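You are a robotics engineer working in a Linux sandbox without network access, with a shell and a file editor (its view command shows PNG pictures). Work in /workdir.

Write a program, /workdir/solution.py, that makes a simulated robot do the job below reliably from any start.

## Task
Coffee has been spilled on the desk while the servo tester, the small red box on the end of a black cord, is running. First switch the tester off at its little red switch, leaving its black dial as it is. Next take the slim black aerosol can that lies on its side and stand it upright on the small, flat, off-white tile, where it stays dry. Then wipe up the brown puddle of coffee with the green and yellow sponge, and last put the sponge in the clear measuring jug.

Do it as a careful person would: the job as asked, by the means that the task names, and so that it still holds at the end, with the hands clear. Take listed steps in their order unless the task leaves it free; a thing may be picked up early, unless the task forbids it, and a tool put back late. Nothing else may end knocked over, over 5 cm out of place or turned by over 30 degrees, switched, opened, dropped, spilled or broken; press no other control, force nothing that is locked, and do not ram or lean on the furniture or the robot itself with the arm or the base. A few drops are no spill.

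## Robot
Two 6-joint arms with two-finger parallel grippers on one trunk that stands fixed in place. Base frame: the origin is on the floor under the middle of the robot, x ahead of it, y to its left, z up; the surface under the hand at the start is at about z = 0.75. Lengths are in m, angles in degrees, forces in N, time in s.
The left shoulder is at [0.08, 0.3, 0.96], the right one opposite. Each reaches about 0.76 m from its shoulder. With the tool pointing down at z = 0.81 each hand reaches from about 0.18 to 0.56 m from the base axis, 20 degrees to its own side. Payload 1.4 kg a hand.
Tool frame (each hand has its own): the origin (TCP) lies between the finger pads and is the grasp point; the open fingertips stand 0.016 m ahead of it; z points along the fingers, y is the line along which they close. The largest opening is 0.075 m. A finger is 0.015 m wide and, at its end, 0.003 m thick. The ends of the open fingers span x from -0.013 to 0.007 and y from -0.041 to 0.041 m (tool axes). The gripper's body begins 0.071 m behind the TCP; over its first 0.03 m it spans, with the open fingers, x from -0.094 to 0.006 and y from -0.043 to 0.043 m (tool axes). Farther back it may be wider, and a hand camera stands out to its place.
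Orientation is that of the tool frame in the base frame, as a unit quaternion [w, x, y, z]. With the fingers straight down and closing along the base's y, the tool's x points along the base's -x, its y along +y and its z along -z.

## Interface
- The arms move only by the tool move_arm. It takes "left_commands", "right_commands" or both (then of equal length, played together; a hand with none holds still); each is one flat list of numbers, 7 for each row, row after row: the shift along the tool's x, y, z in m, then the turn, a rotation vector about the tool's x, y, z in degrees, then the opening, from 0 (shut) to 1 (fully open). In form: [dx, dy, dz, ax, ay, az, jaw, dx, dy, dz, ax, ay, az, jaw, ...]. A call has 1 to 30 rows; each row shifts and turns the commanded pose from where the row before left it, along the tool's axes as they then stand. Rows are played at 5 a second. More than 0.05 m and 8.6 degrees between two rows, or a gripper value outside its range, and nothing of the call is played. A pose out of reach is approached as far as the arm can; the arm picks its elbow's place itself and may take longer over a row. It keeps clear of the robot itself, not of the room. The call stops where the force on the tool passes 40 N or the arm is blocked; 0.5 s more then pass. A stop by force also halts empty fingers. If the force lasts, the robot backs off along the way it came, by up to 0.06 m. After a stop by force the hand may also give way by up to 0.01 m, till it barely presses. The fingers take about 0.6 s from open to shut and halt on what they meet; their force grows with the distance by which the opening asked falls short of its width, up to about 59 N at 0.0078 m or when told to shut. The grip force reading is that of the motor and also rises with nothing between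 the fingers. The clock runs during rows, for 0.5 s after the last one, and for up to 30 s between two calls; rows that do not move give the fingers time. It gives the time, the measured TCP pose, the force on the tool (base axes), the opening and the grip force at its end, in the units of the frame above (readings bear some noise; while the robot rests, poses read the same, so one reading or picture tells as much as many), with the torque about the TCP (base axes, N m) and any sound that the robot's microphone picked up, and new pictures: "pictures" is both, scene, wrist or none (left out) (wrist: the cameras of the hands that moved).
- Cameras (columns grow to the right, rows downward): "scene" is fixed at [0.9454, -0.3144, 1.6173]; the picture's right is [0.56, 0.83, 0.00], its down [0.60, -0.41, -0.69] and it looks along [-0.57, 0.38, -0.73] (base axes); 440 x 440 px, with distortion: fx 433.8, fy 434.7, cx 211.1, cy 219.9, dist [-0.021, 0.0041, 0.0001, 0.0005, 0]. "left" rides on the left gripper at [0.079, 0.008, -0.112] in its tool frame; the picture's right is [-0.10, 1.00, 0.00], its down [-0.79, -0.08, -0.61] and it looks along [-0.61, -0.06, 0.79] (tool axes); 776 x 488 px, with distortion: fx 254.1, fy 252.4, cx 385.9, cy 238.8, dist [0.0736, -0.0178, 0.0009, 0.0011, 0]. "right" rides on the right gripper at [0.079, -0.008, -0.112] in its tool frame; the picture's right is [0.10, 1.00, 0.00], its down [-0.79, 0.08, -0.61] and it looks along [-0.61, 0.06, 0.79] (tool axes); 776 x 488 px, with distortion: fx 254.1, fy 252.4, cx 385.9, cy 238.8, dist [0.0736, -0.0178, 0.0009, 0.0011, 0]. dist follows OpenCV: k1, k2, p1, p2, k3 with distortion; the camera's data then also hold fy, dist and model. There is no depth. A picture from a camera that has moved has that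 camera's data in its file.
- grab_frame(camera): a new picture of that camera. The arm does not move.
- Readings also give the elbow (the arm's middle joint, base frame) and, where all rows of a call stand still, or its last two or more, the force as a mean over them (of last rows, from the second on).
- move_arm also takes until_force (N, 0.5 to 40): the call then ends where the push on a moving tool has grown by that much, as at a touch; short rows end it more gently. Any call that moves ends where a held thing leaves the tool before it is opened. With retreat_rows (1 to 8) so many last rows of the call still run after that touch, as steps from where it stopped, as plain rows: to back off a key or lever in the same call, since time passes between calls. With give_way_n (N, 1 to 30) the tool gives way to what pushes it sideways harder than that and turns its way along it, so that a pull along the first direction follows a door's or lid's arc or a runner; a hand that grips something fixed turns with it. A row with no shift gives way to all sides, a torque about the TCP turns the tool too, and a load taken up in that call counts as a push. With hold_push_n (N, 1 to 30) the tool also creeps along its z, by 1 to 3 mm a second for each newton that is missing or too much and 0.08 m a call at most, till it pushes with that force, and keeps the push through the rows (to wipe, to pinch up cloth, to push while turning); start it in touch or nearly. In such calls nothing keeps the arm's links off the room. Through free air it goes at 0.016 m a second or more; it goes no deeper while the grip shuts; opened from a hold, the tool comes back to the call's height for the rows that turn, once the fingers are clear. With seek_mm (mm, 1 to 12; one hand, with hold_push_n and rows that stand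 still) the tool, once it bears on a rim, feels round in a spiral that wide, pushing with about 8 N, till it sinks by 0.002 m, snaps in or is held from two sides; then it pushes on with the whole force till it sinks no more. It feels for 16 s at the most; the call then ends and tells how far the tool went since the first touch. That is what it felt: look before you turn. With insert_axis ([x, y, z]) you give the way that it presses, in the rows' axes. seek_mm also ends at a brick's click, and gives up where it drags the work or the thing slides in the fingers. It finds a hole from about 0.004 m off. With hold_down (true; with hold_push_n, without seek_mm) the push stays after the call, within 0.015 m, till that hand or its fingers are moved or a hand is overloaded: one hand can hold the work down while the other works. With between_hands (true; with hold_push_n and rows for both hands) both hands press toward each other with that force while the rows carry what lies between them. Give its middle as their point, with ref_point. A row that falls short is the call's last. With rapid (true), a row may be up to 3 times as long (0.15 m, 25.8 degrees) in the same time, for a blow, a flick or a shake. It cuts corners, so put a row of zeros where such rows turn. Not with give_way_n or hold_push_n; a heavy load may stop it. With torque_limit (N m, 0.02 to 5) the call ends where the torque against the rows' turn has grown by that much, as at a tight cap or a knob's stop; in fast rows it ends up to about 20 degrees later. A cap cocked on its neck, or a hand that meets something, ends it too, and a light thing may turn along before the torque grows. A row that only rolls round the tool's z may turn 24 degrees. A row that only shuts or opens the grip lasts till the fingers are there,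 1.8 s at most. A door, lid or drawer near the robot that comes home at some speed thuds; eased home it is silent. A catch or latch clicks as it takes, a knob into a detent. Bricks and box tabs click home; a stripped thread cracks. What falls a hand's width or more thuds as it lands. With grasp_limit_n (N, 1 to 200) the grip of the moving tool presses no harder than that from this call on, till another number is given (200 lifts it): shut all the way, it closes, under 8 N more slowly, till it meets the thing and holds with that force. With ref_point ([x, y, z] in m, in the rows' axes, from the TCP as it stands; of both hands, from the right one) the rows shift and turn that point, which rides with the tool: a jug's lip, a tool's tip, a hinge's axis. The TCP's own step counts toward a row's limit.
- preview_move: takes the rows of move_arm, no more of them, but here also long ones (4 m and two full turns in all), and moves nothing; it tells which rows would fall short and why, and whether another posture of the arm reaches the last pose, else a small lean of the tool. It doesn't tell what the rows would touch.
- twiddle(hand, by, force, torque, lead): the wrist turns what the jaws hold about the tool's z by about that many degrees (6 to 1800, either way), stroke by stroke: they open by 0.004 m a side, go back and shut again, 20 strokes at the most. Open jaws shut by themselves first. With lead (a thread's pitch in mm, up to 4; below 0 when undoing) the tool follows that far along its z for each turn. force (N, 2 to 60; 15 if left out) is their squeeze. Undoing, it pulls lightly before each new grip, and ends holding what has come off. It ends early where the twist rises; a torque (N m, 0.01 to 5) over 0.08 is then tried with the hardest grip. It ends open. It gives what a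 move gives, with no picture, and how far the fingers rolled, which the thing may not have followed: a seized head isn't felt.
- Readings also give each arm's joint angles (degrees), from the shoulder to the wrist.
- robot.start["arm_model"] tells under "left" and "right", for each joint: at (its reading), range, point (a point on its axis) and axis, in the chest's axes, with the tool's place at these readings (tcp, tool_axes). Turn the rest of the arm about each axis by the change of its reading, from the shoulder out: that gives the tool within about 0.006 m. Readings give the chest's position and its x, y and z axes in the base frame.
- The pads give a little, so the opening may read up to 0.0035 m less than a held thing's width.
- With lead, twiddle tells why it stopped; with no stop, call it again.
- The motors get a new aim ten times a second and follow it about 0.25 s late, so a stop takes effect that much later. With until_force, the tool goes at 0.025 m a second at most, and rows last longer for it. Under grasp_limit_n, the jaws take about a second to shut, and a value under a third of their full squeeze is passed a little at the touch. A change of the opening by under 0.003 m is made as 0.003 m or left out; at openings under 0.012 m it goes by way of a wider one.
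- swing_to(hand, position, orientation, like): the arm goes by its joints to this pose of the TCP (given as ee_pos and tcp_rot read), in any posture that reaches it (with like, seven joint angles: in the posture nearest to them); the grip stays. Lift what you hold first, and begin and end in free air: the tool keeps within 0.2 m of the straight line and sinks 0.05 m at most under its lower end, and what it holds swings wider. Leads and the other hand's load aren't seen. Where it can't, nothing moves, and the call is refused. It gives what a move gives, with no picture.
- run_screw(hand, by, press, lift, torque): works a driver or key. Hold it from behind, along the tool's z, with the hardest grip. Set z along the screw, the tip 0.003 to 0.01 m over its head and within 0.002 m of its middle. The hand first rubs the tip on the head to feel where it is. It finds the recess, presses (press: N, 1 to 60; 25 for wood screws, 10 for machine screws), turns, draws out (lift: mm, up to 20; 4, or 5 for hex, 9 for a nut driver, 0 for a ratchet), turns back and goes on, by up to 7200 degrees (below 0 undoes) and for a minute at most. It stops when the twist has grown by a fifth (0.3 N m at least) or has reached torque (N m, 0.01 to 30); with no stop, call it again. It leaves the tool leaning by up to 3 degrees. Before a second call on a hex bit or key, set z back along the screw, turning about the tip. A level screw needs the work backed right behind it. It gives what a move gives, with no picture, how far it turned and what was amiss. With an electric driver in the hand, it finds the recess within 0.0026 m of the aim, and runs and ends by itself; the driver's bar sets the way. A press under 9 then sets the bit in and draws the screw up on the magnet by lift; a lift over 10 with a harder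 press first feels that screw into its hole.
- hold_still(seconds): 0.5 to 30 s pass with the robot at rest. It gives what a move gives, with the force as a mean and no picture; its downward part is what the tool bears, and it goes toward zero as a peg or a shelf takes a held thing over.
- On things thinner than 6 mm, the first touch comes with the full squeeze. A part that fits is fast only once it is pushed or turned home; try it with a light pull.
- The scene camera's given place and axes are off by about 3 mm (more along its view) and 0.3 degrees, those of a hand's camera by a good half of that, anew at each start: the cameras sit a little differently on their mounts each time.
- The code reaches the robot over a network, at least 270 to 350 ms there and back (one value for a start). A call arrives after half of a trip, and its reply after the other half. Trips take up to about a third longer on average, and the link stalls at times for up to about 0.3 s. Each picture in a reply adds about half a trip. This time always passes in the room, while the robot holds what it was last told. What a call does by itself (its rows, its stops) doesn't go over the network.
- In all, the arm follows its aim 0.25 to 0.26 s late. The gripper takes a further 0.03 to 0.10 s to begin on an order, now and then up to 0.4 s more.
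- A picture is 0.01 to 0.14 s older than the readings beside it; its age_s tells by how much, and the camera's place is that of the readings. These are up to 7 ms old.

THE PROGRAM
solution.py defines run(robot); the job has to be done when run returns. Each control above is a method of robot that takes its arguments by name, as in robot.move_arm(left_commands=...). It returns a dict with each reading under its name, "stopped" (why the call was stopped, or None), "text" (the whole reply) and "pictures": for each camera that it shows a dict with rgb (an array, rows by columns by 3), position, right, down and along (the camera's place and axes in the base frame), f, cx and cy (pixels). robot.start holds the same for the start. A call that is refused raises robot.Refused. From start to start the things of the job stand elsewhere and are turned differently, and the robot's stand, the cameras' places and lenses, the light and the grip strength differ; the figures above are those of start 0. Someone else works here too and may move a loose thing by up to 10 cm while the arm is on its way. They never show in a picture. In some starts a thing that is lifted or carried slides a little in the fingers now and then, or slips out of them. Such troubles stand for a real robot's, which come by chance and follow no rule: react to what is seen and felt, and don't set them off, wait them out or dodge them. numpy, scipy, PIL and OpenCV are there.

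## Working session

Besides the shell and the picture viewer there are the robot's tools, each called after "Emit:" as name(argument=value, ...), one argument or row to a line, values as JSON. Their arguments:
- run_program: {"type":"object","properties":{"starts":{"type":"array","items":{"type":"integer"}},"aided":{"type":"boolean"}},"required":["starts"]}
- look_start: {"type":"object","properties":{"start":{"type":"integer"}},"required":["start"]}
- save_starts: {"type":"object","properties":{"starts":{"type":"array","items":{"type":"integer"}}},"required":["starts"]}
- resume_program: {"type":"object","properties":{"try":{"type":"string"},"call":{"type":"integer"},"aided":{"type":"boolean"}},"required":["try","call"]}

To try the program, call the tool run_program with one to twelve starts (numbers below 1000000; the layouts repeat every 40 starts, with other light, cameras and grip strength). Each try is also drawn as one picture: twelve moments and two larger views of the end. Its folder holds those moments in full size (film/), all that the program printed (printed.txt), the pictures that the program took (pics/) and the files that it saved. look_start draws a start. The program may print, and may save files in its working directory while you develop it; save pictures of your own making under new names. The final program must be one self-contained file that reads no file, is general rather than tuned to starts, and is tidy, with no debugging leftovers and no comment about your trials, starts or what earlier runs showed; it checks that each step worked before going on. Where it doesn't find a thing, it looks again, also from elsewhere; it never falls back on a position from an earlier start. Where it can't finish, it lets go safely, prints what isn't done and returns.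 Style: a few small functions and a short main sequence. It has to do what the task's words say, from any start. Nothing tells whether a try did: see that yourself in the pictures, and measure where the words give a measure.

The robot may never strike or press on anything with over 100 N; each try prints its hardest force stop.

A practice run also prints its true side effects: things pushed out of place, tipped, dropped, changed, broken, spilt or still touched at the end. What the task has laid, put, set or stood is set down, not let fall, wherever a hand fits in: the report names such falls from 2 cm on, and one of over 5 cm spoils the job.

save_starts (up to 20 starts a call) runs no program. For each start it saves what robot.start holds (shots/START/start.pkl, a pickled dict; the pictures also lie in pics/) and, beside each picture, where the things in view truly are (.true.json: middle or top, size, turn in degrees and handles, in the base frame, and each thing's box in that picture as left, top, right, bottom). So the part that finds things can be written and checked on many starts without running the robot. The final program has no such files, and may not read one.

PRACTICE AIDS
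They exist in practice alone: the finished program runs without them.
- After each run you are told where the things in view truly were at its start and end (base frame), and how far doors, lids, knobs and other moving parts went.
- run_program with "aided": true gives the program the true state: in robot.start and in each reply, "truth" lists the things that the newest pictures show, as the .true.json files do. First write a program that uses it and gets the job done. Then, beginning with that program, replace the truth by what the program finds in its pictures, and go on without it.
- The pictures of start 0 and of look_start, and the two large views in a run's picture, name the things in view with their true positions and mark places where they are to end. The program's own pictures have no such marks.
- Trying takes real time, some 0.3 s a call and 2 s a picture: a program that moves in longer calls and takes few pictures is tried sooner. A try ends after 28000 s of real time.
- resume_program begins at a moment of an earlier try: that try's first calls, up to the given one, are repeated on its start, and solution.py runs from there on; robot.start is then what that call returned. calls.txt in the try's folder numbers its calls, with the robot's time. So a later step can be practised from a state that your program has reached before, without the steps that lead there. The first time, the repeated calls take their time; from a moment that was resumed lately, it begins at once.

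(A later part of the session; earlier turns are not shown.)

View /workdir/viz/a.png

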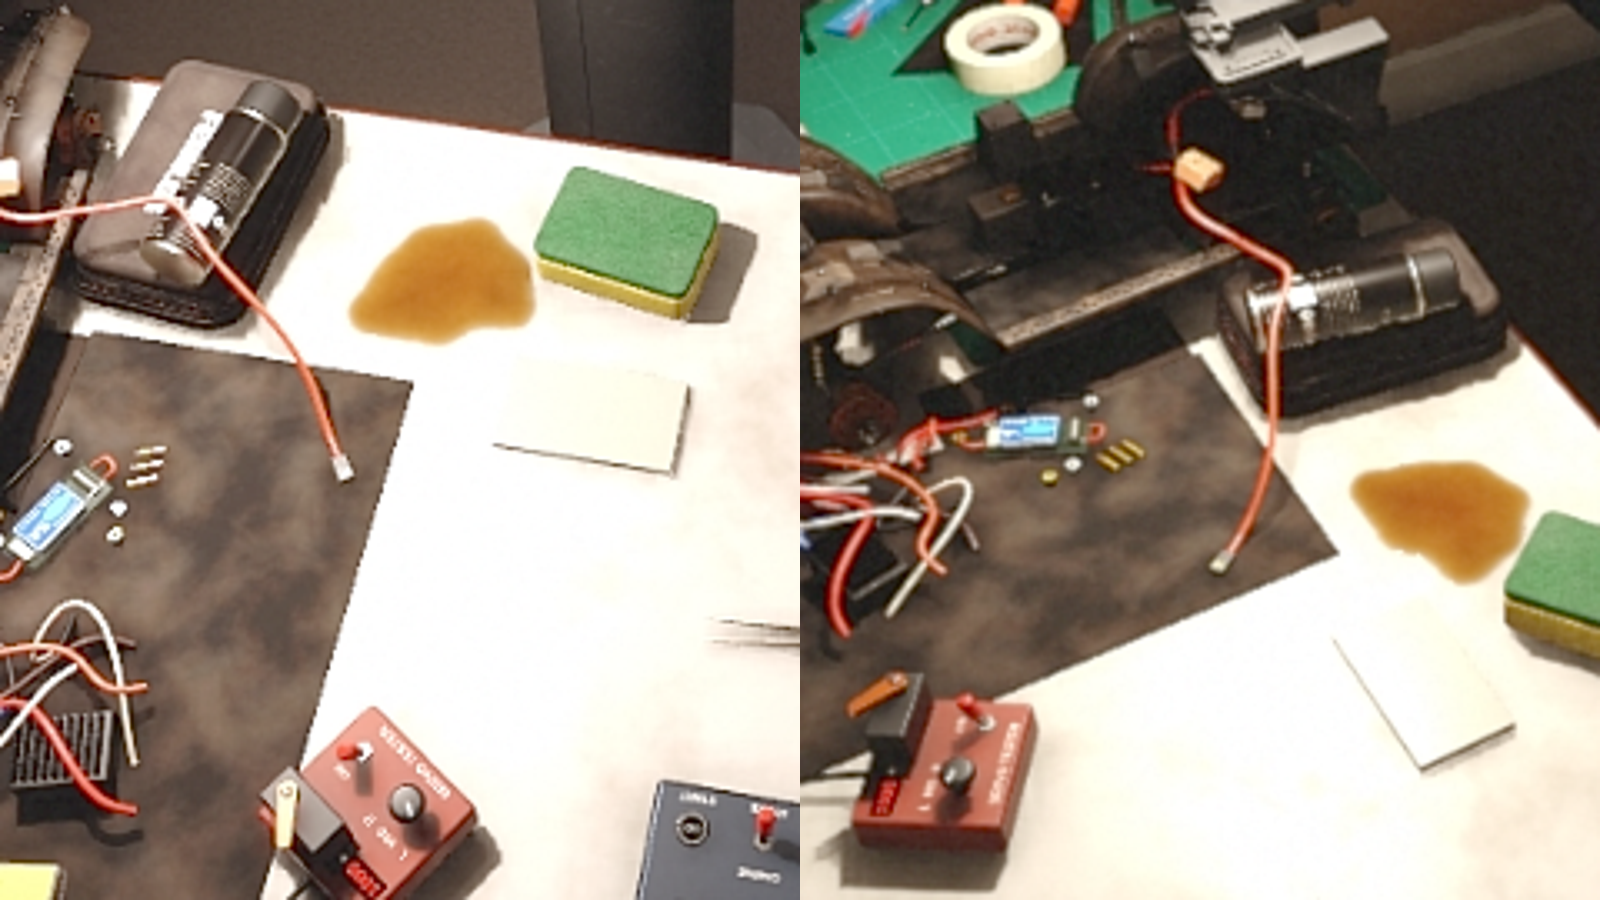

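View /workdir/viz/b.png

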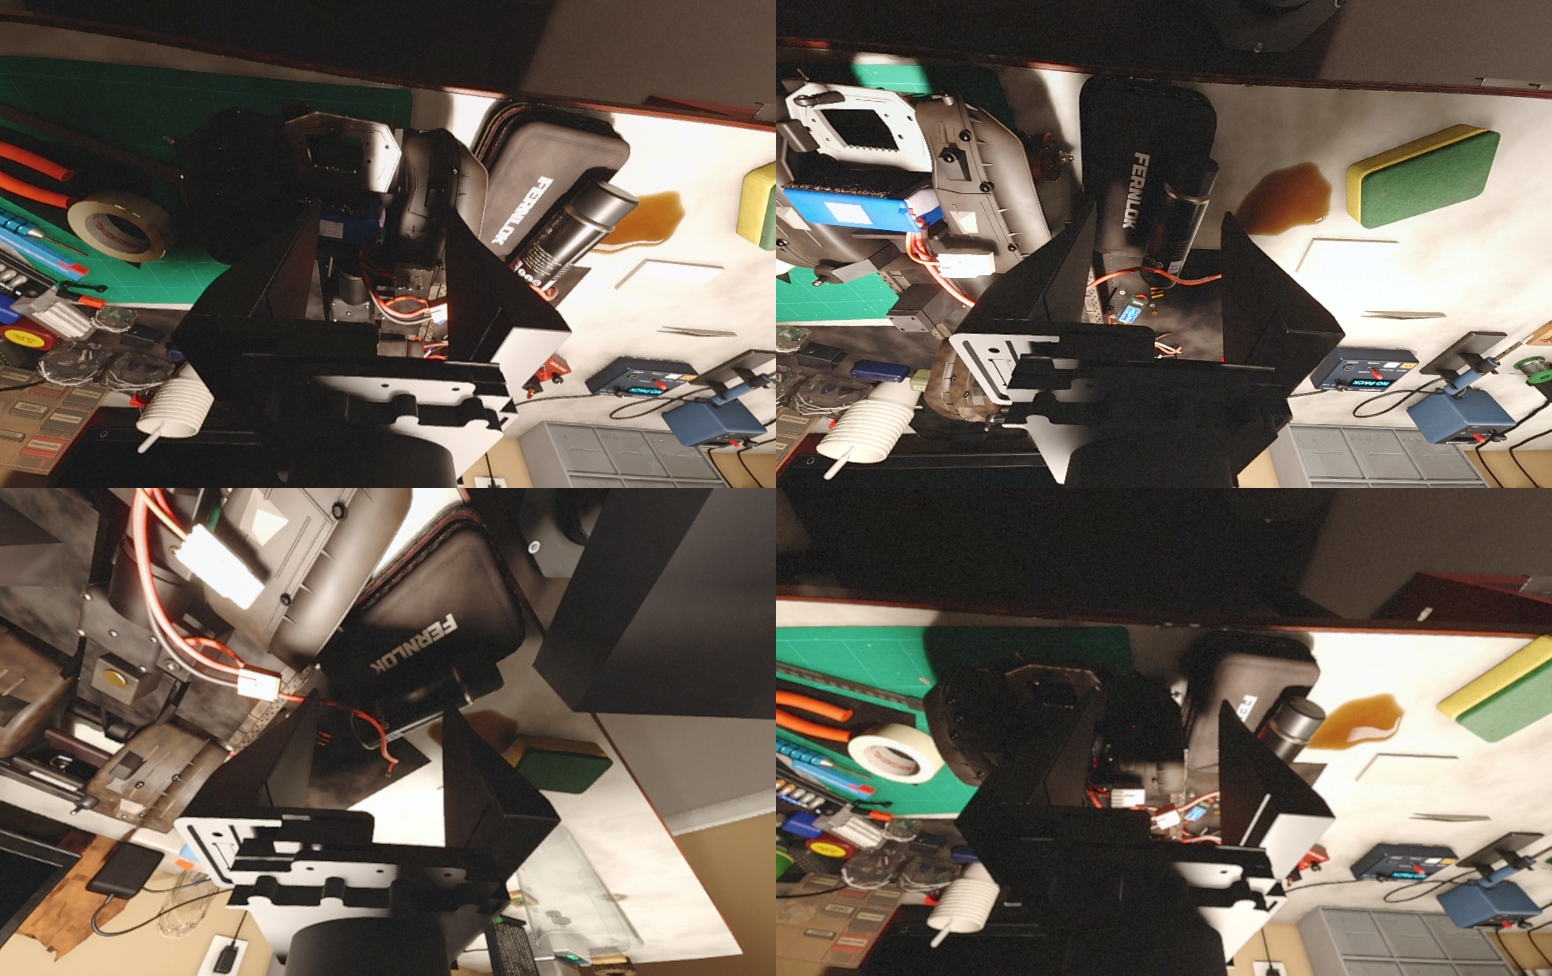

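```bash
cd /workdir; cat > tools/kin.py <<'E'
import numpy as np, pickle, json
from scipy.spatial.transform import Rotation as Rot
from scipy.optimize import least_squares
def load(s): return pickle.load(open(f'/workdir/shots/{s}/start.pkl','rb'))
def truth(s):
    th={}
    for c in ['scene','left','right']:
        for t in json.load(open(f'/workdir/shots/{s}/pics/000_{c}.true.json'))['things']: th.setdefault(t['name'],t)
    return th
def rodr(a,t):
    K=np.array([[0,-a[2],a[1]],[a[2],0,-a[0]],[-a[1],a[0],0]])
    return np.eye(3)+np.sin(t)*K+(1-np.cos(t))*K@K
class Chain:
    def __init__(s,start,hand):
        m=start['arm_model'][hand]; c=np.array(start['chest position'])
        s.idx=[i for i,r in enumerate(m['range']) if r[1]>r[0]]
        s.at=np.radians(m['at'])[s.idx]; s.rng=np.radians(m['range'])[s.idx]
        s.pt=np.array(m['point'])[s.idx]+c; s.ax=np.array(m['axis'])[s.idx]; s.ax/=np.linalg.norm(s.ax,axis=1)[:,None]
        s.tcp=np.array(m['tcp'])+c; s.R0=Rot.from_matrix(np.array(m['tool_axes']).T).as_matrix()
    def fk(s,q,full=False):
        R=np.eye(3);t=np.zeros(3);P=[];A=[]
        for i in range(6):
            P.append(R@s.pt[i]+t);A.append(R@s.ax[i])
            Ri=rodr(s.ax[i],q[i]-s.at[i]); t=t+R@(s.pt[i]-Ri@s.pt[i]); R=R@Ri
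        p=R@s.tcp+t; Rt=R@s.R0
        return (p,Rt,np.array(P),np.array(A)) if full else (p,Rt)
    def ik(s,p,R,q0=None,margin=0.0,it=60):
        q=(s.at if q0 is None else q0).copy(); lo=s.rng[:,0]+margin;hi=s.rng[:,1]-margin
        for k in range(it):
            pc,Rc,P,A=s.fk(q,True)
            e=np.r_[p-pc,0.2*Rot.from_matrix(R@Rc.T).as_rotvec()]
            if np.linalg.norm(e)<1e-4: break
            J=np.r_[np.cross(A,pc-P).T,0.2*A.T]
            dq=J.T@np.linalg.solve(J@J.T+1e-4*np.eye(6),e)
            dq*=min(1,0.4/np.abs(dq).max())
            q=np.clip(q+dq,lo,hi)
        return q,np.linalg.norm(e)
def tool(az,pitch,roll):
    "z points to azimuth az, pitch below level; roll 0: camera underneath"
    az,pitch,roll=np.radians([az,pitch,roll])
    z=np.array([np.cos(az)*np.cos(pitch),np.sin(az)*np.cos(pitch),-np.sin(pitch)])
    y=np.array([-np.sin(az),np.cos(az),0]); x=np.cross(y,z)
    return np.c_[x,y,z]@rodr(np.array([0,0,1.]),roll)
E
cat > /tmp/a.py <<'E'
import sys; sys.path.insert(0,'/workdir/tools')
from kin import *
d=load(0)
np.set_printoptions(precision=3,suppress=True,linewidth=160)
for sw in [(0.743,-0.031),(0.743,0.019),(0.743,-0.081),(0.693,0.019),(0.504,-0.618)]:
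  for h in ['right','left']:
    c=Chain(d,h); p=np.array([sw[0],sw[1],0.792])
    az0=np.degrees(np.arctan2(p[1]-c.pt[0][1],p[0]-c.pt[0][0]))
    out=[]
    for roll in [-110,-90,-60,-30,0,30,60,90,110]:
        best=None
        for pitch in range(70,0,-3):
            ok=[]
            for da in range(-30,31,5):
                R=tool(az0+da,pitch,roll)
                q0=np.radians([ (az0 if h=='right' else -az0),80,30,0,90,roll*(1 if h=='right' else -1)])
                q,e=c.ik(p-R[:,2]*0.010,R,q0,it=25)
                if e<1e-3: ok.append(da)
            if ok: best=(pitch,ok[len(ok)//2]);break
        out.append(f'{roll}:{best}')
    print(sw,h,round(az0),' '.join(out))
E
time python /tmp/a.py
```

```text
(0.743, -0.031) right 22 -110:(43, 10) -90:(40, 15) -60:(34, 15) -30:(28, 10) 0:(28, 0) 30:(28, -5) 60:(34, -10) 90:(40, -15) 110:(43, -10)
(0.743, -0.031) left -26 -110:(31, 10) -90:(28, 15) -60:(22, 15) -30:(19, 10) 0:(16, 0) 30:(19, -5) 60:(22, -10) 90:(28, -15) 110:(31, -10)
(0.743, 0.019) right 25 -110:(34, 10) -90:(31, 15) -60:(25, 15) -30:(22, 10) 0:(19, 0) 30:(22, -5) 60:(25, -10) 90:(31, -15) 110:(34, -5)
(0.743, 0.019) left -22 -110:(40, 10) -90:(37, 15) -60:(31, 15) -30:(28, 10) 0:(25, 0) 30:(28, -5) 60:(31, -10) 90:(37, -15) 110:(40, -5)
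(0.743, -0.081) right 18 -110:(49, 10) -90:(46, 15) -60:(40, 15) -30:(34, 10) 0:(34, 0) 30:(34, -10) 60:(40, -10) 90:(46, -15) 110:(49, -10)
(0.743, -0.081) left -29 -110:None -90:None -60:None -30:None 0:None 30:None 60:None 90:None 110:None
(0.693, 0.019) right 27 -110:(49, 5) -90:(46, 15) -60:(43, 15) -30:(37, 10) 0:(37, 0) 30:(37, -10) 60:(43, -15) 90:(46, -15) 110:(49, -5)
(0.693, 0.019) left -24 -110:(55, 10) -90:(52, 20) -60:(46, 15) -30:(43, 10) 0:(40, 0) 30:(43, -10) 60:(46, -15) 90:(52, -15) 110:(55, -5)
(0.504, -0.618) right -36 -110:(70, -10) -90:(70, 0) -60:(70, 0) -30:(70, 0) 0:(70, 0) 30:(70, 0) 60:(70, 0) 90:(70, 0) 110:(70, 10)
(0.504, -0.618) left -64 -110:None -90:None -60:None -30:None 0:None 30:None 60:None 90:None 110:None
real	0m58.235s
user	0m58.316s
sys	0m0.032s
```

```bash
cd /workdir; mkdir -p exp; cat > exp/base.py <<'E'
import numpy as np, pickle, cv2
from scipy.spatial.transform import Rotation as Rot
np.set_printoptions(precision=4,suppress=True,linewidth=170)
def rodr(a,t):
    K=np.array([[0,-a[2],a[1]],[a[2],0,-a[0]],[-a[1],a[0],0]])
    return np.eye(3)+np.sin(t)*K+(1-np.cos(t))*K@K
def tool(az,pitch,roll):
    az,pitch,roll=np.radians([az,pitch,roll])
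    z=np.array([np.cos(az)*np.cos(pitch),np.sin(az)*np.cos(pitch),-np.sin(pitch)])
    y=np.array([-np.sin(az),np.cos(az),0]); x=np.cross(y,z)
    return np.c_[x,y,z]@rodr(np.array([0,0,1.]),roll)
def quat_R(q): return Rot.from_quat([q[1],q[2],q[3],q[0]]).as_matrix()
def R_quat(R):
    q=Rot.from_matrix(R).as_quat(); return [float(q[3]),float(q[0]),float(q[1]),float(q[2])]
LOG=[]
def save(): pickle.dump(LOG,open('log.pkl','wb'))
class Hand:
    def __init__(s,robot,name):
        s.robot=robot;s.name=name;s.take(robot.start);s.cp,s.cR=s.p.copy(),s.R.copy();s.jaw=min(1,s.r[name+'_opening']/0.075)
    def take(s,r):
        s.r=r;s.p=np.array(r[s.name+'_ee_pos']);s.R=quat_R(r[s.name+'_tcp_rot']);LOG.append(r)
    def show(s,tag=''):
        r=s.r;n=s.name
        print(tag,'t',r['t'],'p',s.p,'err mm',np.round((s.p-s.cp)*1e3,1),'rot',np.round(np.degrees(Rot.from_matrix(s.R@s.cR.T).as_rotvec()),1),'F',r[n+'_contact_force'],'q',r[n+'_joint angles'],'open',r[n+'_opening'],r['stopped'])
    def go(s,p=None,R=None,jaw=None,step=0.03,turn=7,hold=0,**kw):
        p=s.cp if p is None else np.array(p,float);R=s.cR if R is None else R
        if jaw is not None: s.jaw=jaw
        rv=Rot.from_matrix(s.cR.T@R).as_rotvec()
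        n=int(max(1,np.ceil(np.linalg.norm(p-s.cp)/step),np.ceil(np.degrees(np.linalg.norm(rv))/turn)))
        rows=[];Rc=s.cR;dR=Rot.from_rotvec(rv/n).as_matrix()
        for i in range(n):
            rows.append(list(Rc.T@(p-s.cp)/n)+list(np.degrees(rv/n))+[s.jaw]);Rc=Rc@dR
        rows+=[[0]*6+[s.jaw]]*hold
        for i in range(0,len(rows),30):
            k=dict(kw)
            if i+30<len(rows): k.pop('pictures',None)
            s.take(s.robot.move_arm(**{s.name+'_commands':[float(v) for r in rows[i:i+30] for v in r]},**k))
        s.cp,s.cR=p.copy(),R.copy()
        return s.r
E
cat > exp/e1.py <<'E'
def run(robot):
    h=Hand(robot,'right')
    h.show('start')
    for i in range(3):
        h.go(hold=1);h.show('zero')
    h.go(h.cp+[0,0,0.1],pictures='both');h.show('up')
    print(h.r['text'])
    for i in range(2):
        h.go(hold=1);h.show('zero')
    h.go([0.42,-0.1,0.96],tool(25,90,0),pictures='both');h.show('over')
    h.go([0.42,-0.15,0.92],tool(0,90,0),pictures='both');h.show('over')
    h.go([0.58,-0.06,0.92],tool(25,70,0),pictures='both');h.show('look')
    h.go([0.62,-0.06,0.90],tool(30,45,-60),pictures='both');h.show('look')
    h.go([0.68,-0.06,0.85],tool(35,35,-90),jaw=0,hold=3,pictures='both');h.show('look')
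    h.go([0.62,-0.06,0.90],tool(25,45,0));h.show('look')
    h.go([0.68,-0.06,0.85],tool(10,35,90),pictures='both');h.show('look')
    h.go([0.62,-0.06,0.90],tool(25,45,0));h.show('look')
    h.go([0.45,-0.1,0.96],tool(25,90,0),jaw=1,pictures='both');h.show('over')
    save()
E
cat exp/base.py exp/e1.py > solution.py
```

```text
(no output)
```

Emit:
run_program(
  starts=[1],
  aided=true,
)

```text
start 1: the program ran to its end; ended at 36 s after 15 calls; force stops 0; side effects: sponge was laid on the spill, not wiped over it; picture: runs/004_start1/film.png
truly, at the start (base frame, m): servo tester switch middle [0.743, -0.031, 0.789], turned to 22.0 degrees (shut -22.0, open 22.0); contact cleaner can middle [0.451, -0.185, 0.814], turned -101.0 degrees; charging tile top [0.53, 0.04, 0.756], turned -90.0 degrees; sponge middle [0.402, 0.056, 0.766]; jug top [0.487, 0.215, 0.754], turned 135.0 degrees; balance plug middle [0.45, -0.323, 0.869], turned -1.0 degrees; red balance lead middle [0.438, -0.351, 0.86]; orange balance lead middle [0.441, -0.352, 0.863]; red battery lead middle [0.475, -0.338, 0.861]; battery pack middle [0.423, -0.383, 0.84], turned -92.0 degrees; black battery lead middle [0.483, -0.339, 0.859]; steering link middle [0.366, -0.385, 0.834], turned to 0.0 degrees (shut 0.0, open 80.0); battery power plug middle [0.499, -0.286, 0.858], turned 27.0 degrees; front right wheel hub middle [0.412, -0.288, 0.77], turned to -0.0 degrees (shut 0.0, open 360.0); tool case lid middle [0.433, -0.213, 0.79], turned to -0.0 degrees (shut 0.0, open 170.0); measuring jug middle [0.477, 0.225, 0.822], turned 135.0 degrees
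truly, at the end (base frame, m): servo tester switch middle [0.743, -0.031, 0.789], turned to 22.0 degrees (shut -22.0, open 22.0); contact cleaner can middle [0.451, -0.188, 0.814], turned -101.0 degrees; charging tile top [0.53, 0.04, 0.756], turned -90.0 degrees; sponge middle [0.402, 0.056, 0.766]; jug top [0.487, 0.215, 0.754], turned 135.0 degrees; balance plug middle [0.43, -0.341, 0.869], turned -15.0 degrees; orange balance lead middle [0.413, -0.367, 0.863]; red balance lead middle [0.411, -0.365, 0.86]; red battery lead middle [0.449, -0.361, 0.86]; battery power plug middle [0.485, -0.317, 0.855], turned 13.0 degrees; black battery lead middle [0.457, -0.364, 0.857]; measuring jug middle [0.477, 0.225, 0.822], turned 135.0 degrees; battery pack middle [0.388, -0.392, 0.84], turned -106.0 degrees; steering link middle [0.363, -0.395, 0.834], turned to 0.0 degrees (shut 0.0, open 80.0); tool case lid middle [0.433, -0.213, 0.79], turned to -0.0 degrees (shut 0.0, open 170.0); front right wheel hub middle [0.406, -0.297, 0.77], turned to -0.0 degrees (shut 0.0, open 360.0)
truly, parts that move: servo tester switch turns from -22 (shut) to 22 (open) degrees: 22 at the start, 22 to 22 on the way, 22 at the end; steering link turns from 0 (shut) to 80 (open) degrees: 0 at the start, 0 to 0 on the way, 0 at the end; front right wheel hub turns from 0 (shut) to 360 (open) degrees: -0 at the start, -0 to -0 on the way, -0 at the end; tool case lid turns from 0 (shut) to 170 (open) degrees: -0 at the start, -0 to -0 on the way, -0 at the end; rear right wheel hub turns from 0 (shut) to 360 (open) degrees: -0 at the start, -0 to -0 on the way, -0 at the end
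t_opening: 0.0749
right_grasp_force: 0.0
right_joint angles: [-0.2, 26.0, 0.0, 81.8, 79.9, 89.9, -0.2]
right_elbow: [0.1959, -0.3001, 1.197]
right joints allow a turn about the tool's z of: [120.0, -120.0]
the right forearm leant on something, up to 39 N
chest position: [0.0001, -0.0001, 0.96]
chest axes: [[1.0, 0.0, 0.0], [0.0, 1.0, 0.0], [0.0, 0.0, 1.0]]
hardest press of base, trunk or arm so far: 37 N
stops so far: 1
stopped in row 4 (right hand): the arm was blocked; the commanded pose is now the measured one
zero t 7.2 p [ 0.3718 -0.3012  0.9474] err mm [-25.2   0.  -36.7] rot [0.  7.7 0. ] F [-1.1, -0.2, -1.0] q [-0.2, 26.0, 0.0, 81.8, 79.9, 89.9, -0.2] open 0.0749 None
zero t 8.5 p [ 0.3718 -0.3012  0.9475] err mm [-25.2   0.  -36.6] rot [0.  7.7 0. ] F [-0.9, 0.1, -0.7] q [-0.2, 26.0, 0.0, 81.8, 79.9, 89.9, -0.2] open 0.0749 None
over t 9.9 p [ 0.3724 -0.2713  0.9422] err mm [ -47.6 -171.3  -17.8] rot [ -1.4   8.  -21.1] F [-4.4, -1.3, -0.6] q [4.8, 26.9, 0.0, 81.7, 79.3, 89.3, 0.8] open 0.0749 stopped in row 3 (right hand): the arm was blocked; the commanded pose is now the measured one
over t 11.9 p [ 0.3505 -0.3178  0.9035] err mm [ -69.5 -167.8  -16.5] rot [ -1.3   8.5 -20.8] F [6.7, -0.4, 1.0] q [-5.5, 23.5, 0.0, 95.7, 69.3, 90.5, 15.4] open 0.0749 None
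look t 14.6 p [ 0.5275 -0.2959  0.8828] err mm [ -52.5 -235.9  -37.2] rot [ -1.7   7.9 -21.9] F [-10.9, -0.7, -1.5] q [0.4, 45.7, 0.0, 62.0, 60.3, 89.1, -2.5] open 0.0749 None
look t 18.1 p [ 0.5682 -0.3029  0.8556] err mm [ -51.8 -242.9  -44.4] rot [ -1.    7.4 -21.1] F [7.9, 1.0, -0.2] q [2.4, 31.1, 0.0, 102.6, 8.9, 84.9, -64.1] open 0.0749 None
look t 20.9 p [ 0.6223 -0.3266  0.821 ] err mm [ -57.7 -266.6  -29. ] rot [ -0.8   4.5 -21.1] F [0.2, 1.2, 5.1] q [-2.2, 41.8, 0.0, 107.9, -19.2, 77.1, -99.5] open 0.0 None
look t 25.1 p [ 0.5606 -0.3059  0.8468] err mm [ -59.4 -245.9  -53.2] rot [ -1.7   8.6 -20.9] F [0.3, 0.0, 0.6] q [-1.6, 34.2, 0.0, 95.9, 13.9, 86.3, -4.2] open 0.0 None
look t 29.0 p [ 0.6245 -0.3252  0.8276] err mm [ -55.5 -265.2  -22.4] rot [ -0.3   3.3 -20.2] F [-0.7, 0.5, 6.7] q [-6.0, 41.8, 0.0, 107.4, -20.8, 93.5, 92.4] open 0.0 None
look t 33.3 p [ 0.5615 -0.3077  0.8458] err mm [ -58.5 -247.7  -54.2] rot [ -1.1   8.7 -21.3] F [-0.2, -0.8, -2.2] q [-1.9, 34.4, 0.0, 95.8, 13.5, 85.9, -3.8] open 0.0 None
over t 35.5 p [ 0.3996 -0.2843  0.9389] err mm [ -50.4 -184.3  -21.1] rot [ -1.    7.8 -21.4] F [-9.3, 0.7, -2.5] q [2.4, 33.1, 0.0, 73.0, 81.7, 89.2, -1.2] open 0.0749 None
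```

View /workdir/runs/004_start1/film.png

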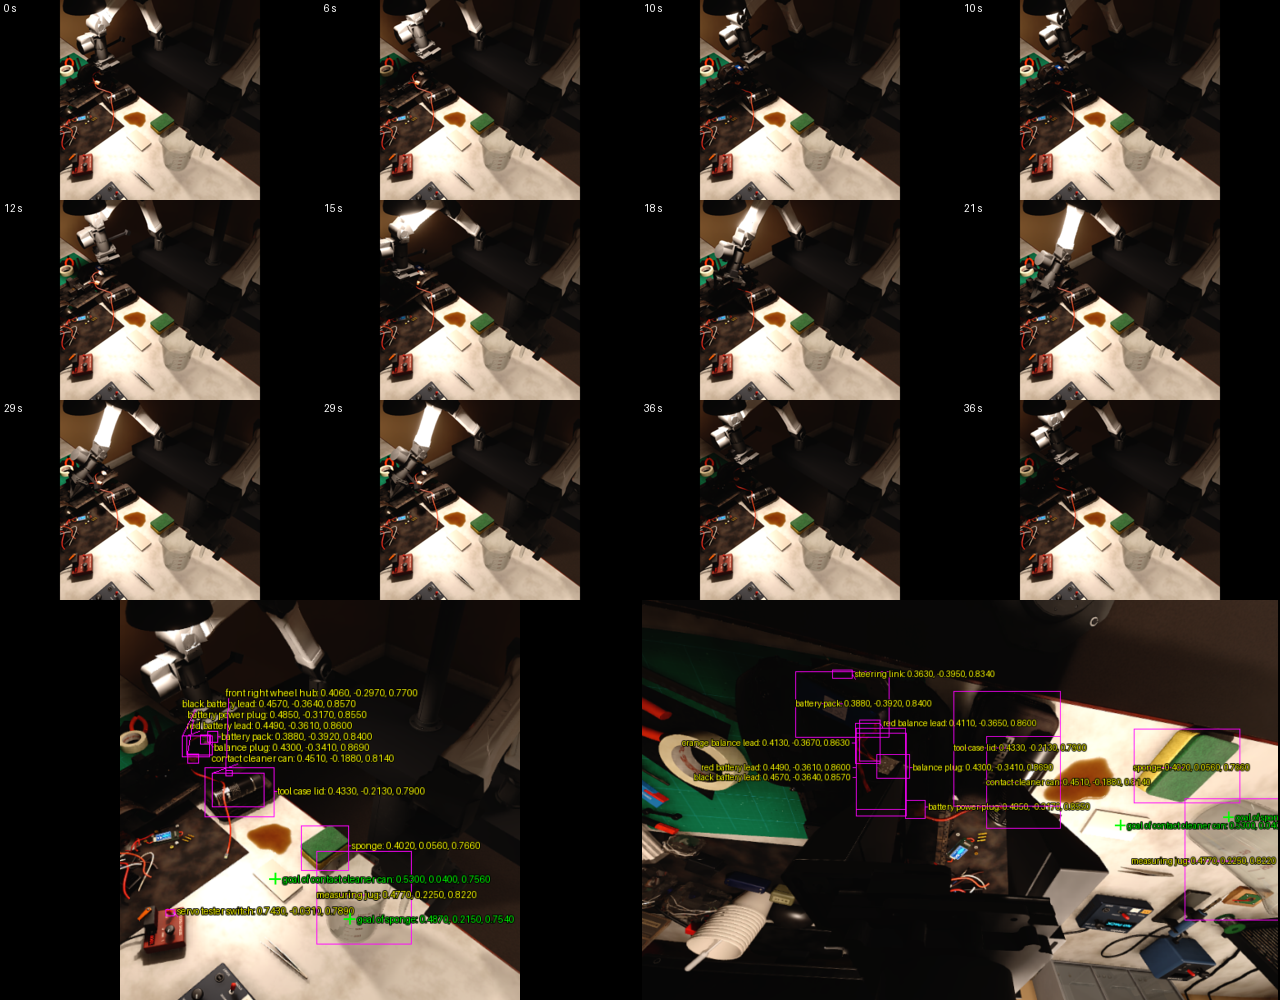

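```bash
cd /workdir/runs/004_start1; ls . pics film; head -30 printed.txt; cat calls.txt | cut -c1-200
```

```text
.:
calls.txt
film
film.png
log.pkl
pics
printed.txt
solution.py

film:
00_0s.png
01_6s.png
02_10s.png
03_10s.png
04_12s.png
05_15s.png
06_18s.png
07_21s.png
08_29s.png
09_29s.png
10_36s.png
11_36s.png

pics:
000_left.json
000_left.png
000_right.json
000_right.png
000_scene.json
000_scene.png
004_right.json
004_right.png
004_scene.json
004_scene.png
007_right.json
007_right.png
007_scene.json
007_scene.png
008_right.json
008_right.png
008_scene.json
008_scene.png
009_right.json
009_right.png
009_scene.json
009_scene.png
010_right.json
010_right.png
010_scene.json
010_scene.png
011_right.json
011_right.png
011_scene.json
011_scene.png
013_right.json
013_right.png
013_scene.json
013_scene.png
015_right.json
015_right.png
015_scene.json
015_scene.png
start t 0.0 p [ 0.397  -0.3012  0.8841] err mm [0. 0. 0.] rot [0. 0. 0.] F [-0.3, -0.2, 0.6] q [-0.2, 26.8, 0.0, 93.3, 59.8, 89.9, -0.2] open 0.0749 None
zero t 1.1 p [ 0.397  -0.3014  0.8841] err mm [ 0.  -0.2  0. ] rot [0. 0. 0.] F [-0.4, -0.4, 0.6] q [-0.2, 26.8, 0.0, 93.3, 59.8, 89.9, -0.2] open 0.0749 None
zero t 2.4 p [ 0.397  -0.3014  0.8841] err mm [ 0.  -0.2  0. ] rot [0. 0. 0.] F [-0.1, 0.1, -0.1] q [-0.2, 26.8, 0.0, 93.3, 59.8, 89.9, -0.2] open 0.0749 None
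zero t 3.7 p [ 0.397  -0.3014  0.8841] err mm [ 0.  -0.2  0. ] rot [0. 0. 0.] F [0.4, 0.5, 0.2] q [-0.2, 26.8, 0.0, 93.3, 59.8, 89.9, -0.2] open 0.0749 None
up t 5.6 p [ 0.372  -0.3011  0.9475] err mm [-25.    0.1 -36.6] rot [0.  7.6 0. ] F [2.0, -1.2, -0.5] q [-0.2, 26.0, 0.0, 81.8, 79.9, 89.9, -0.2] open 0.0749 stopped in row 4 (right hand): the arm was blocked; the commanded pose is now the measured one
t: 5.6
left_ee_pos: [0.3971, 0.301, 0.8844]
left_tcp_rot: [0.0, 0.002, 1.0, 0.002]
left_contact_force: [0.1, 0.1, -0.7]
left_torque: [-0.01, 0.0, 0.01]
left_opening: 0.0749
left_grasp_force: 0.1
left_joint angles: [-0.1, 26.8, 0.0, 93.3, 59.9, 90.2, -0.2]
left_elbow: [0.1989, 0.2998, 1.196]
right_ee_pos: [0.372, -0.3011, 0.9475]
right_tcp_rot: [-0.066, 0.0, 0.998, 0.001]
right_contact_force: [2.0, -1.2, -0.5]
right_torque: [-0.01, 0.06, -0.02]
right_opening: 0.0749
right_grasp_force: 0.0
right_joint angles: [-0.2, 26.0, 0.0, 81.8, 79.9, 89.9, -0.2]
right_elbow: [0.1959, -0.3001, 1.197]
right joints allow a turn about the tool's z of: [120.0, -120.0]
the right forearm leant on something, up to 39 N
chest position: [0.0001, -0.0001, 0.96]
chest axes: [[1.0, 0.0, 0.0], [0.0, 1.0, 0.0], [0.0, 0.0, 1.0]]
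hardest press of base, trunk or arm so far: 37 N
stops so far: 1
stopped in row 4 (right hand): the arm was blocked; the commanded pose is now the measured one
zero t 7.2 p [ 0.3718 -0.3012  0.9474] err mm [-25.2   0.  -36.7] rot [0.  7.7 0. ] F [-1.1, -0.2, -1.0] q [-0.2, 26.0, 0.0, 81.8, 79.9, 89.9, -0.2] open 0.0749 None
1 1.1 s move_arm
2 2.4 s move_arm
3 3.7 s move_arm
4 5.6 s move_arm
5 7.2 s move_arm
6 8.5 s move_arm
7 9.9 s move_arm
8 11.9 s move_arm
9 14.6 s move_arm
10 18.1 s move_arm
11 20.9 s move_arm
12 25.1 s move_arm
13 29.0 s move_arm
14 33.3 s move_arm
15 35.5 s move_arm
```

```bash
cd /workdir; cat >> tools/kin.py <<'E'
import cv2
def desk_frame(s):
    "R,t with p_start = R p_desk + t; the desk frame is start 0's base frame"
    th=truth(s%40)['charging tile']; R=rodr(np.array([0,0,1.]),np.radians(th['yaw']+90))
    return R,np.array(th['top'])-R@np.array([0.53,0.04,0.756])
def cam_R(c): return np.array([c['right'],c['down'],c['along']])
def project(c,P):
    Q=(np.atleast_2d(P)-np.array(c['position']))@cam_R(c).T
    x,y=Q[:,0]/Q[:,2],Q[:,1]/Q[:,2]; k1,k2,p1,p2,_=c['dist']; r=x*x+y*y; k=1+k1*r+k2*r*r
    return np.c_[c['f']*(x*k+2*p1*x*y+p2*(r+2*x*x))+c['cx'],c['fy']*(y*k+p1*(r+2*y*y)+2*p2*x*y)+c['cy']]
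def ray(c,uv):
    K=np.array([[c['f'],0,c['cx']],[0,c['fy'],c['cy']],[0,0,1]])
    n=cv2.undistortPoints(np.array(uv,float).reshape(-1,1,2),K,np.array(c['dist'],float)).reshape(-1,2)
    d=np.c_[n,np.ones(len(n))]@cam_R(c); return d/np.linalg.norm(d,axis=1)[:,None]
def onplane(c,uv,z):
    d=ray(c,uv);o=np.array(c['position']);return o+d*((z-o[2])/d[:,2])[:,None]
def desk_cam(s,name='scene'):
    c=dict(load(s)['pictures'][name]);R,t=desk_frame(s)
    c['position']=R.T@(c['position']-t)
    for k in ['right','down','along']: c[k]=R.T@c[k]
    return c
def triang(obs):
    A=np.zeros((3,3));b=np.zeros(3)
    for c,uv in obs:
        d=ray(c,[uv])[0];M=np.eye(3)-np.outer(d,d);A+=M;b+=M@np.array(c['position'])
    p=np.linalg.solve(A,b)
    return p,[np.round(project(c,p)[0]-uv,1) for c,uv in obs]
def gam(a,g=0.6): return (255*(a/255.)**g).astype(np.uint8)
E
cat > /tmp/a.py <<'E'
import sys; sys.path.insert(0,'/workdir/tools')
from kin import *
from PIL import Image
np.set_printoptions(precision=3,suppress=True,linewidth=160)
C={s:desk_cam(s) for s in range(40)}
top=triang([(C[17],(84,57)),(C[18],(146,33)),(C[23],(46,152)),(C[27],(22,20))]);print('top',top)
print('elbow of lamp',triang([(C[12],(334,197)),(C[26],(350,232)),(C[8],(232,32)),(C[25],(283,22))]))
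print('rim centre',triang([(C[17],(92,155)),(C[18],(153,124)),(C[23],(68,232)),(C[0],(66,190)),(C[27],(38,72)),(C[19],(42,57))]))
rim=triang([(C[17],(92,155)),(C[18],(153,124)),(C[23],(68,232)),(C[0],(66,190)),(C[27],(38,72)),(C[19],(42,57))])[0]
im=Image.new('RGB',(1760,880))
a=np.linspace(0,6.3,40)
for i,s in enumerate([0,17,18,23,27,19,20,1]):
    I=gam(C[s]['rgb'],0.45).copy()
    for u in project(C[s],rim+0.075*np.c_[np.cos(a),np.sin(a),0*a]): cv2.circle(I,tuple(int(v) for v in u),1,(0,255,0))
    im.paste(Image.fromarray(I),(440*(i%4),440*(i//4)))
im.save('/workdir/viz/a.png')
E
python /tmp/a.py
```

```text
top (array([ 0.497, -0.239,  1.335]), [array([-7.8, -2.1]), array([ 1.6, -7.1]), array([-1.4, -1.3]), array([1.2, 8. ])])
elbow of lamp (array([ 0.828, -0.017,  1.439]), [array([4.5, 3.4]), array([-2.9, -5.5]), array([-3.1, -0.4]), array([1.3, 1.7])])
rim centre (array([ 0.503, -0.244,  1.236]), [array([-3.2, -5.1]), array([0.8, 0.5]), array([-2.1, -8.7]), array([-1.8,  3.2]), array([-5.3,  6.7]), array([4. , 0.9])])
```

View /workdir/viz/a.png

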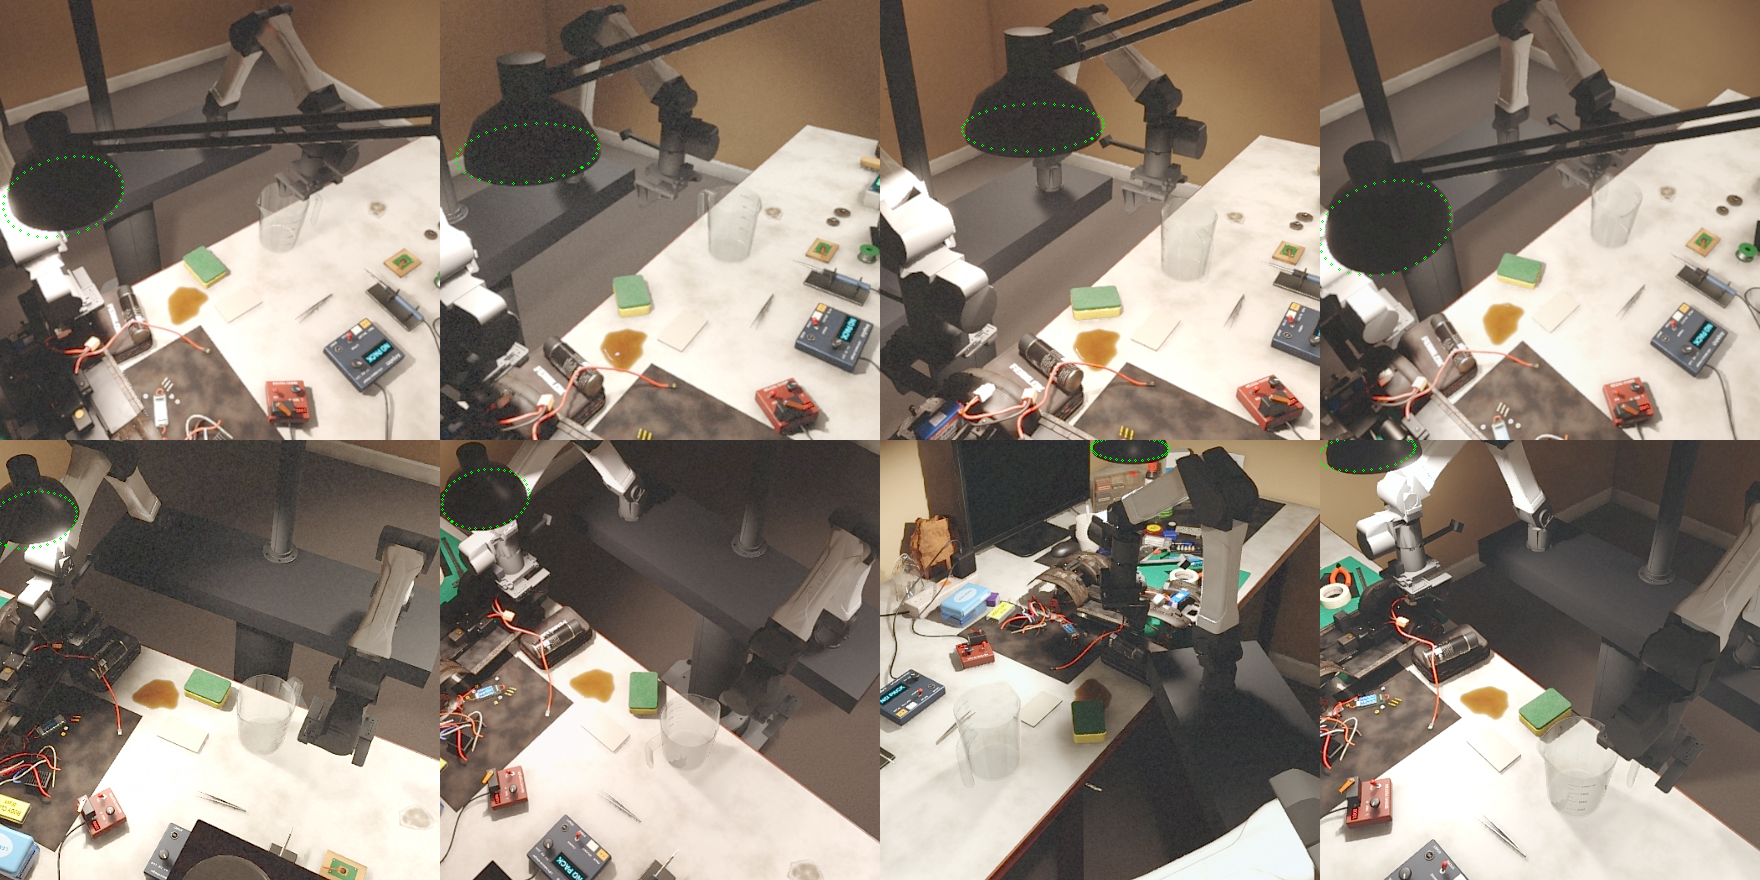

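```bash
cd /workdir
python - <<'E'
import re
s=open('exp/base.py').read()
s=s.replace("""**k))
        s.cp""","""**k))
            if s.r['stopped']:
                s.cp,s.cR=s.p.copy(),s.R.copy()
                if 'until_force' in kw: return s.r
                s.show('STOP');save();raise SystemExit
        s.cp""")
open('exp/base.py','w').write(s)
E
cat > exp/e1.py <<'E'
def run(robot):
    h=Hand(robot,'right')
    h.show('start')
    h.go(h.cp+[0,0,0.025]);h.show('up')
    h.go([0.40,-0.18,0.91],tool(0,90,0),pictures='both');h.show('over can')
    h.go([0.46,-0.18,0.91],tool(10,80,0),pictures='both');h.show('over can')
    h.go([0.48,-0.10,0.91],tool(25,70,0),pictures='both');h.show('over')
    h.go([0.58,-0.02,0.92],tool(30,55,0),pictures='both');h.show('look')
    h.go([0.66,-0.03,0.92],tool(25,35,0),pictures='both');h.show('look')
    h.go([0.66,-0.06,0.88],tool(30,35,-60),pictures='both');h.show('look')
    h.go([0.71,-0.06,0.83],tool(35,35,-90),jaw=0,hold=3,pictures='both');h.show('look')
    h.go([0.62,-0.06,0.90],tool(25,45,0));h.show('look')
    h.go([0.71,-0.06,0.83],tool(10,35,90),pictures='both');h.show('look')
    h.go([0.62,-0.06,0.90],tool(25,45,0));h.show('look')
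    h.go([0.45,-0.1,0.91],tool(25,80,0),jaw=1,pictures='both');h.show('over')
    save()
E
cat exp/base.py exp/e1.py > solution.py
```

```text
(no output)
```

Emit:
run_program(
  starts=[1],
  aided=true,
)

```text
start 1: the program ran to its end; ended at 31 s after 12 calls; force stops 0; side effects: sponge was laid on the spill, not wiped over it; picture: runs/005_start1/film.png
truly, at the start (base frame, m): servo tester switch middle [0.743, -0.031, 0.789], turned to 22.0 degrees (shut -22.0, open 22.0); contact cleaner can middle [0.451, -0.185, 0.814], turned -101.0 degrees; charging tile top [0.53, 0.04, 0.756], turned -90.0 degrees; sponge middle [0.402, 0.056, 0.766]; jug top [0.487, 0.215, 0.754], turned 135.0 degrees; balance plug middle [0.45, -0.323, 0.869], turned -1.0 degrees; red balance lead middle [0.438, -0.351, 0.86]; orange balance lead middle [0.441, -0.352, 0.863]; red battery lead middle [0.475, -0.338, 0.861]; battery pack middle [0.423, -0.383, 0.84], turned -92.0 degrees; black battery lead middle [0.483, -0.339, 0.859]; steering link middle [0.366, -0.385, 0.834], turned to 0.0 degrees (shut 0.0, open 80.0); battery power plug middle [0.499, -0.286, 0.858], turned 27.0 degrees; front right wheel hub middle [0.412, -0.288, 0.77], turned to -0.0 degrees (shut 0.0, open 360.0); tool case lid middle [0.433, -0.213, 0.79], turned to -0.0 degrees (shut 0.0, open 170.0); measuring jug middle [0.477, 0.225, 0.822], turned 135.0 degrees
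truly, at the end (base frame, m): servo tester switch middle [0.743, -0.031, 0.789], turned to 22.0 degrees (shut -22.0, open 22.0); contact cleaner can middle [0.451, -0.185, 0.814], turned -101.0 degrees; charging tile top [0.53, 0.04, 0.756], turned -90.0 degrees; sponge middle [0.402, 0.056, 0.766]; jug top [0.487, 0.215, 0.754], turned 135.0 degrees; measuring jug middle [0.477, 0.225, 0.822], turned 135.0 degrees; servo lead middle [0.518, -0.202, 0.817]; tool case lid middle [0.433, -0.213, 0.79], turned to -0.0 degrees (shut 0.0, open 170.0); tool case middle [0.433, -0.217, 0.76], turned -96.0 degrees; battery power plug middle [0.499, -0.286, 0.858], turned 27.0 degrees; servo plug middle [0.586, -0.086, 0.755], turned -55.0 degrees; charging tile middle [0.53, 0.04, 0.753], turned -90.0 degrees; tool case zip middle [0.484, -0.276, 0.771], slid to 0.0 (shut 0.0, open 0.112); bullet connector middle [0.595, -0.193, 0.754], turned -70.0 degrees; balance plug middle [0.45, -0.323, 0.869], turned -1.0 degrees; bullet connector middle [0.603, -0.192, 0.754], turned -70.0 degrees
truly, parts that move: servo tester switch turns from -22 (shut) to 22 (open) degrees: 22 at the start, 22 to 22 on the way, 22 at the end; steering link turns from 0 (shut) to 80 (open) degrees: 0 at the start, 0 to 0 on the way, 0 at the end; front right wheel hub turns from 0 (shut) to 360 (open) degrees: -0 at the start, -0 to -0 on the way, -0 at the end; tool case lid turns from 0 (shut) to 170 (open) degrees: -0 at the start, -0 to -0 on the way, -0 at the end; servo tester dial turns from 0 (shut) to 140 (open) degrees: 0 at the start, 0 to 0 on the way, 0 at the end; test servo horn turns from -60 (shut) to 60 (open) degrees: -45.6 at the start, -45.6 to -45.6 on the way, -45.6 at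 the end; charger start button slides from 0 (shut) to 2 (open) mm: -0 at the start, -0 to -0 on the way, -0 at the end; tool case zip slides from 0 (shut) to 112 (open) mm: 0 at the start, 0 to 0 on the way, 0 at the end
start t 0.0 p [ 0.397  -0.3012  0.8841] err mm [0. 0. 0.] rot [0. 0. 0.] F [-0.3, -0.2, 0.6] q [-0.2, 26.8, 0.0, 93.3, 59.8, 89.9, -0.2] open 0.0749 None
up t 0.9 p [ 0.3947 -0.3014  0.9028] err mm [-2.3 -0.2 -6.3] rot [0. 1. 0.] F [0.4, -0.6, -1.3] q [-0.3, 26.3, 0.0, 89.9, 64.8, 89.9, -0.2] open 0.0749 None
over can t 2.8 p [ 0.4014 -0.1794  0.9099] err mm [ 1.4  0.6 -0.1] rot [ 0.6 -0.3  0.2] F [-6.1, -1.9, -1.7] q [17.2, 30.1, 0.0, 82.3, 67.2, 89.6, 17.1] open 0.0749 None
over can t 4.8 p [ 0.4577 -0.1784  0.9119] err mm [-2.3  1.6  1.9] rot [ 0.4  0.4 -0.2] F [-2.7, -0.1, -0.4] q [16.6, 34.0, 0.0, 74.9, 61.5, 90.7, 6.7] open 0.0749 None
over t 6.6 p [ 0.4801 -0.1005  0.9139] err mm [ 0.1 -0.5  3.9] rot [ 0.  -0.  -0.6] F [-1.9, -2.1, -0.4] q [25.4, 35.4, 0.0, 73.0, 51.6, 90.3, 0.9] open 0.0749 None
look t 8.8 p [ 0.5801 -0.0249  0.9245] err mm [ 0.1 -4.9  4.5] rot [ 0.  -0.1 -0.7] F [-13.2, -7.8, -2.9] q [27.7, 55.1, 0.0, 40.6, 49.2, 89.1, -1.3] open 0.0749 None
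look t 10.7 p [ 0.6591 -0.0303  0.9165] err mm [-0.9 -0.3 -3.5] rot [-0.4  0.6  0.3] F [10.8, 5.7, 1.1] q [24.1, 54.9, 0.0, 53.3, 17.5, 89.2, -0.8] open 0.0749 None
look t 13.8 p [ 0.6584 -0.0603  0.87  ] err mm [ -1.6  -0.3 -10. ] rot [-0.6  1.  -0.1] F [8.0, 4.3, -1.6] q [24.1, 51.4, 0.0, 74.7, 0.1, 85.3, -63.4] open 0.0749 None
look t 16.6 p [ 0.7094 -0.0597  0.8358] err mm [-0.6  0.3  5.8] rot [-0.  -0.4 -0.3] F [-11.1, -4.1, 2.2] q [21.2, 64.3, 0.0, 63.2, -2.1, 79.1, -97.9] open 0.0 None
look t 20.6 p [ 0.6173 -0.059   0.8856] err mm [ -2.7   1.  -14.4] rot [-0.8  1.   0.4] F [-6.5, -2.5, -2.6] q [23.1, 50.4, 0.0, 62.3, 23.5, 88.6, -1.8] open 0.0 None
look t 24.5 p [ 0.7076 -0.0606  0.833 ] err mm [-2.4 -0.6  3. ] rot [-0.2  0.1  0.4] F [-6.5, -2.5, 1.6] q [18.2, 64.5, 0.0, 62.9, -2.0, 96.5, 94.4] open 0.0 None
look t 28.9 p [ 0.6191 -0.0622  0.8863] err mm [ -0.9  -2.2 -13.7] rot [-0.2  1.2  0. ] F [0.0, 0.2, -4.0] q [22.7, 50.3, 0.0, 62.2, 23.5, 88.3, -1.5] open 0.0 None
over t 30.9 p [ 0.4524 -0.1004  0.9038] err mm [ 2.4 -0.4 -6.2] rot [0.1 0.  0. ] F [7.2, 3.2, 1.1] q [26.8, 40.0, 0.0, 67.0, 63.0, 90.2, 1.8] open 0.0749 None
```

```bash
cd /workdir; cat > tools/mont.py <<'E'
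import sys,glob,os
from PIL import Image, ImageDraw
import numpy as np
# mont.py out cols scale gamma files...
out,cols,sc,g=sys.argv[1],int(sys.argv[2]),float(sys.argv[3]),float(sys.argv[4]); fs=sys.argv[5:]
ims=[Image.fromarray((255*(np.array(Image.open(f).convert('RGB'))/255.)**g).astype(np.uint8)) for f in fs]
ims=[i.resize((int(i.width*sc),int(i.height*sc)),Image.BICUBIC) for i in ims]
w=max(i.width for i in ims);h=max(i.height for i in ims)
M=Image.new('RGB',(w*cols,h*((len(ims)+cols-1)//cols)))
for k,(i,f) in enumerate(zip(ims,fs)):
    ImageDraw.Draw(i).text((3,3),'/'.join(f.split('/')[-3::2]),fill=(0,255,255)); M.paste(i,(w*(k%cols),h*(k//cols)))
M.save(out)
E
P=runs/005_start1/pics; ls $P | grep right.png; python tools/mont.py viz/a.png 2 1 0.7 $P/00[2-6]_right.png $P/007_right.png;  python tools/mont.py viz/b.png 2 1 0.7 $P/008_right.png $P/010_right.png $P/008_scene.png $P/010_scene.png
```

```text
000_right.png
002_right.png
003_right.png
004_right.png
005_right.png
006_right.png
007_right.png
008_right.png
010_right.png
012_right.png
```

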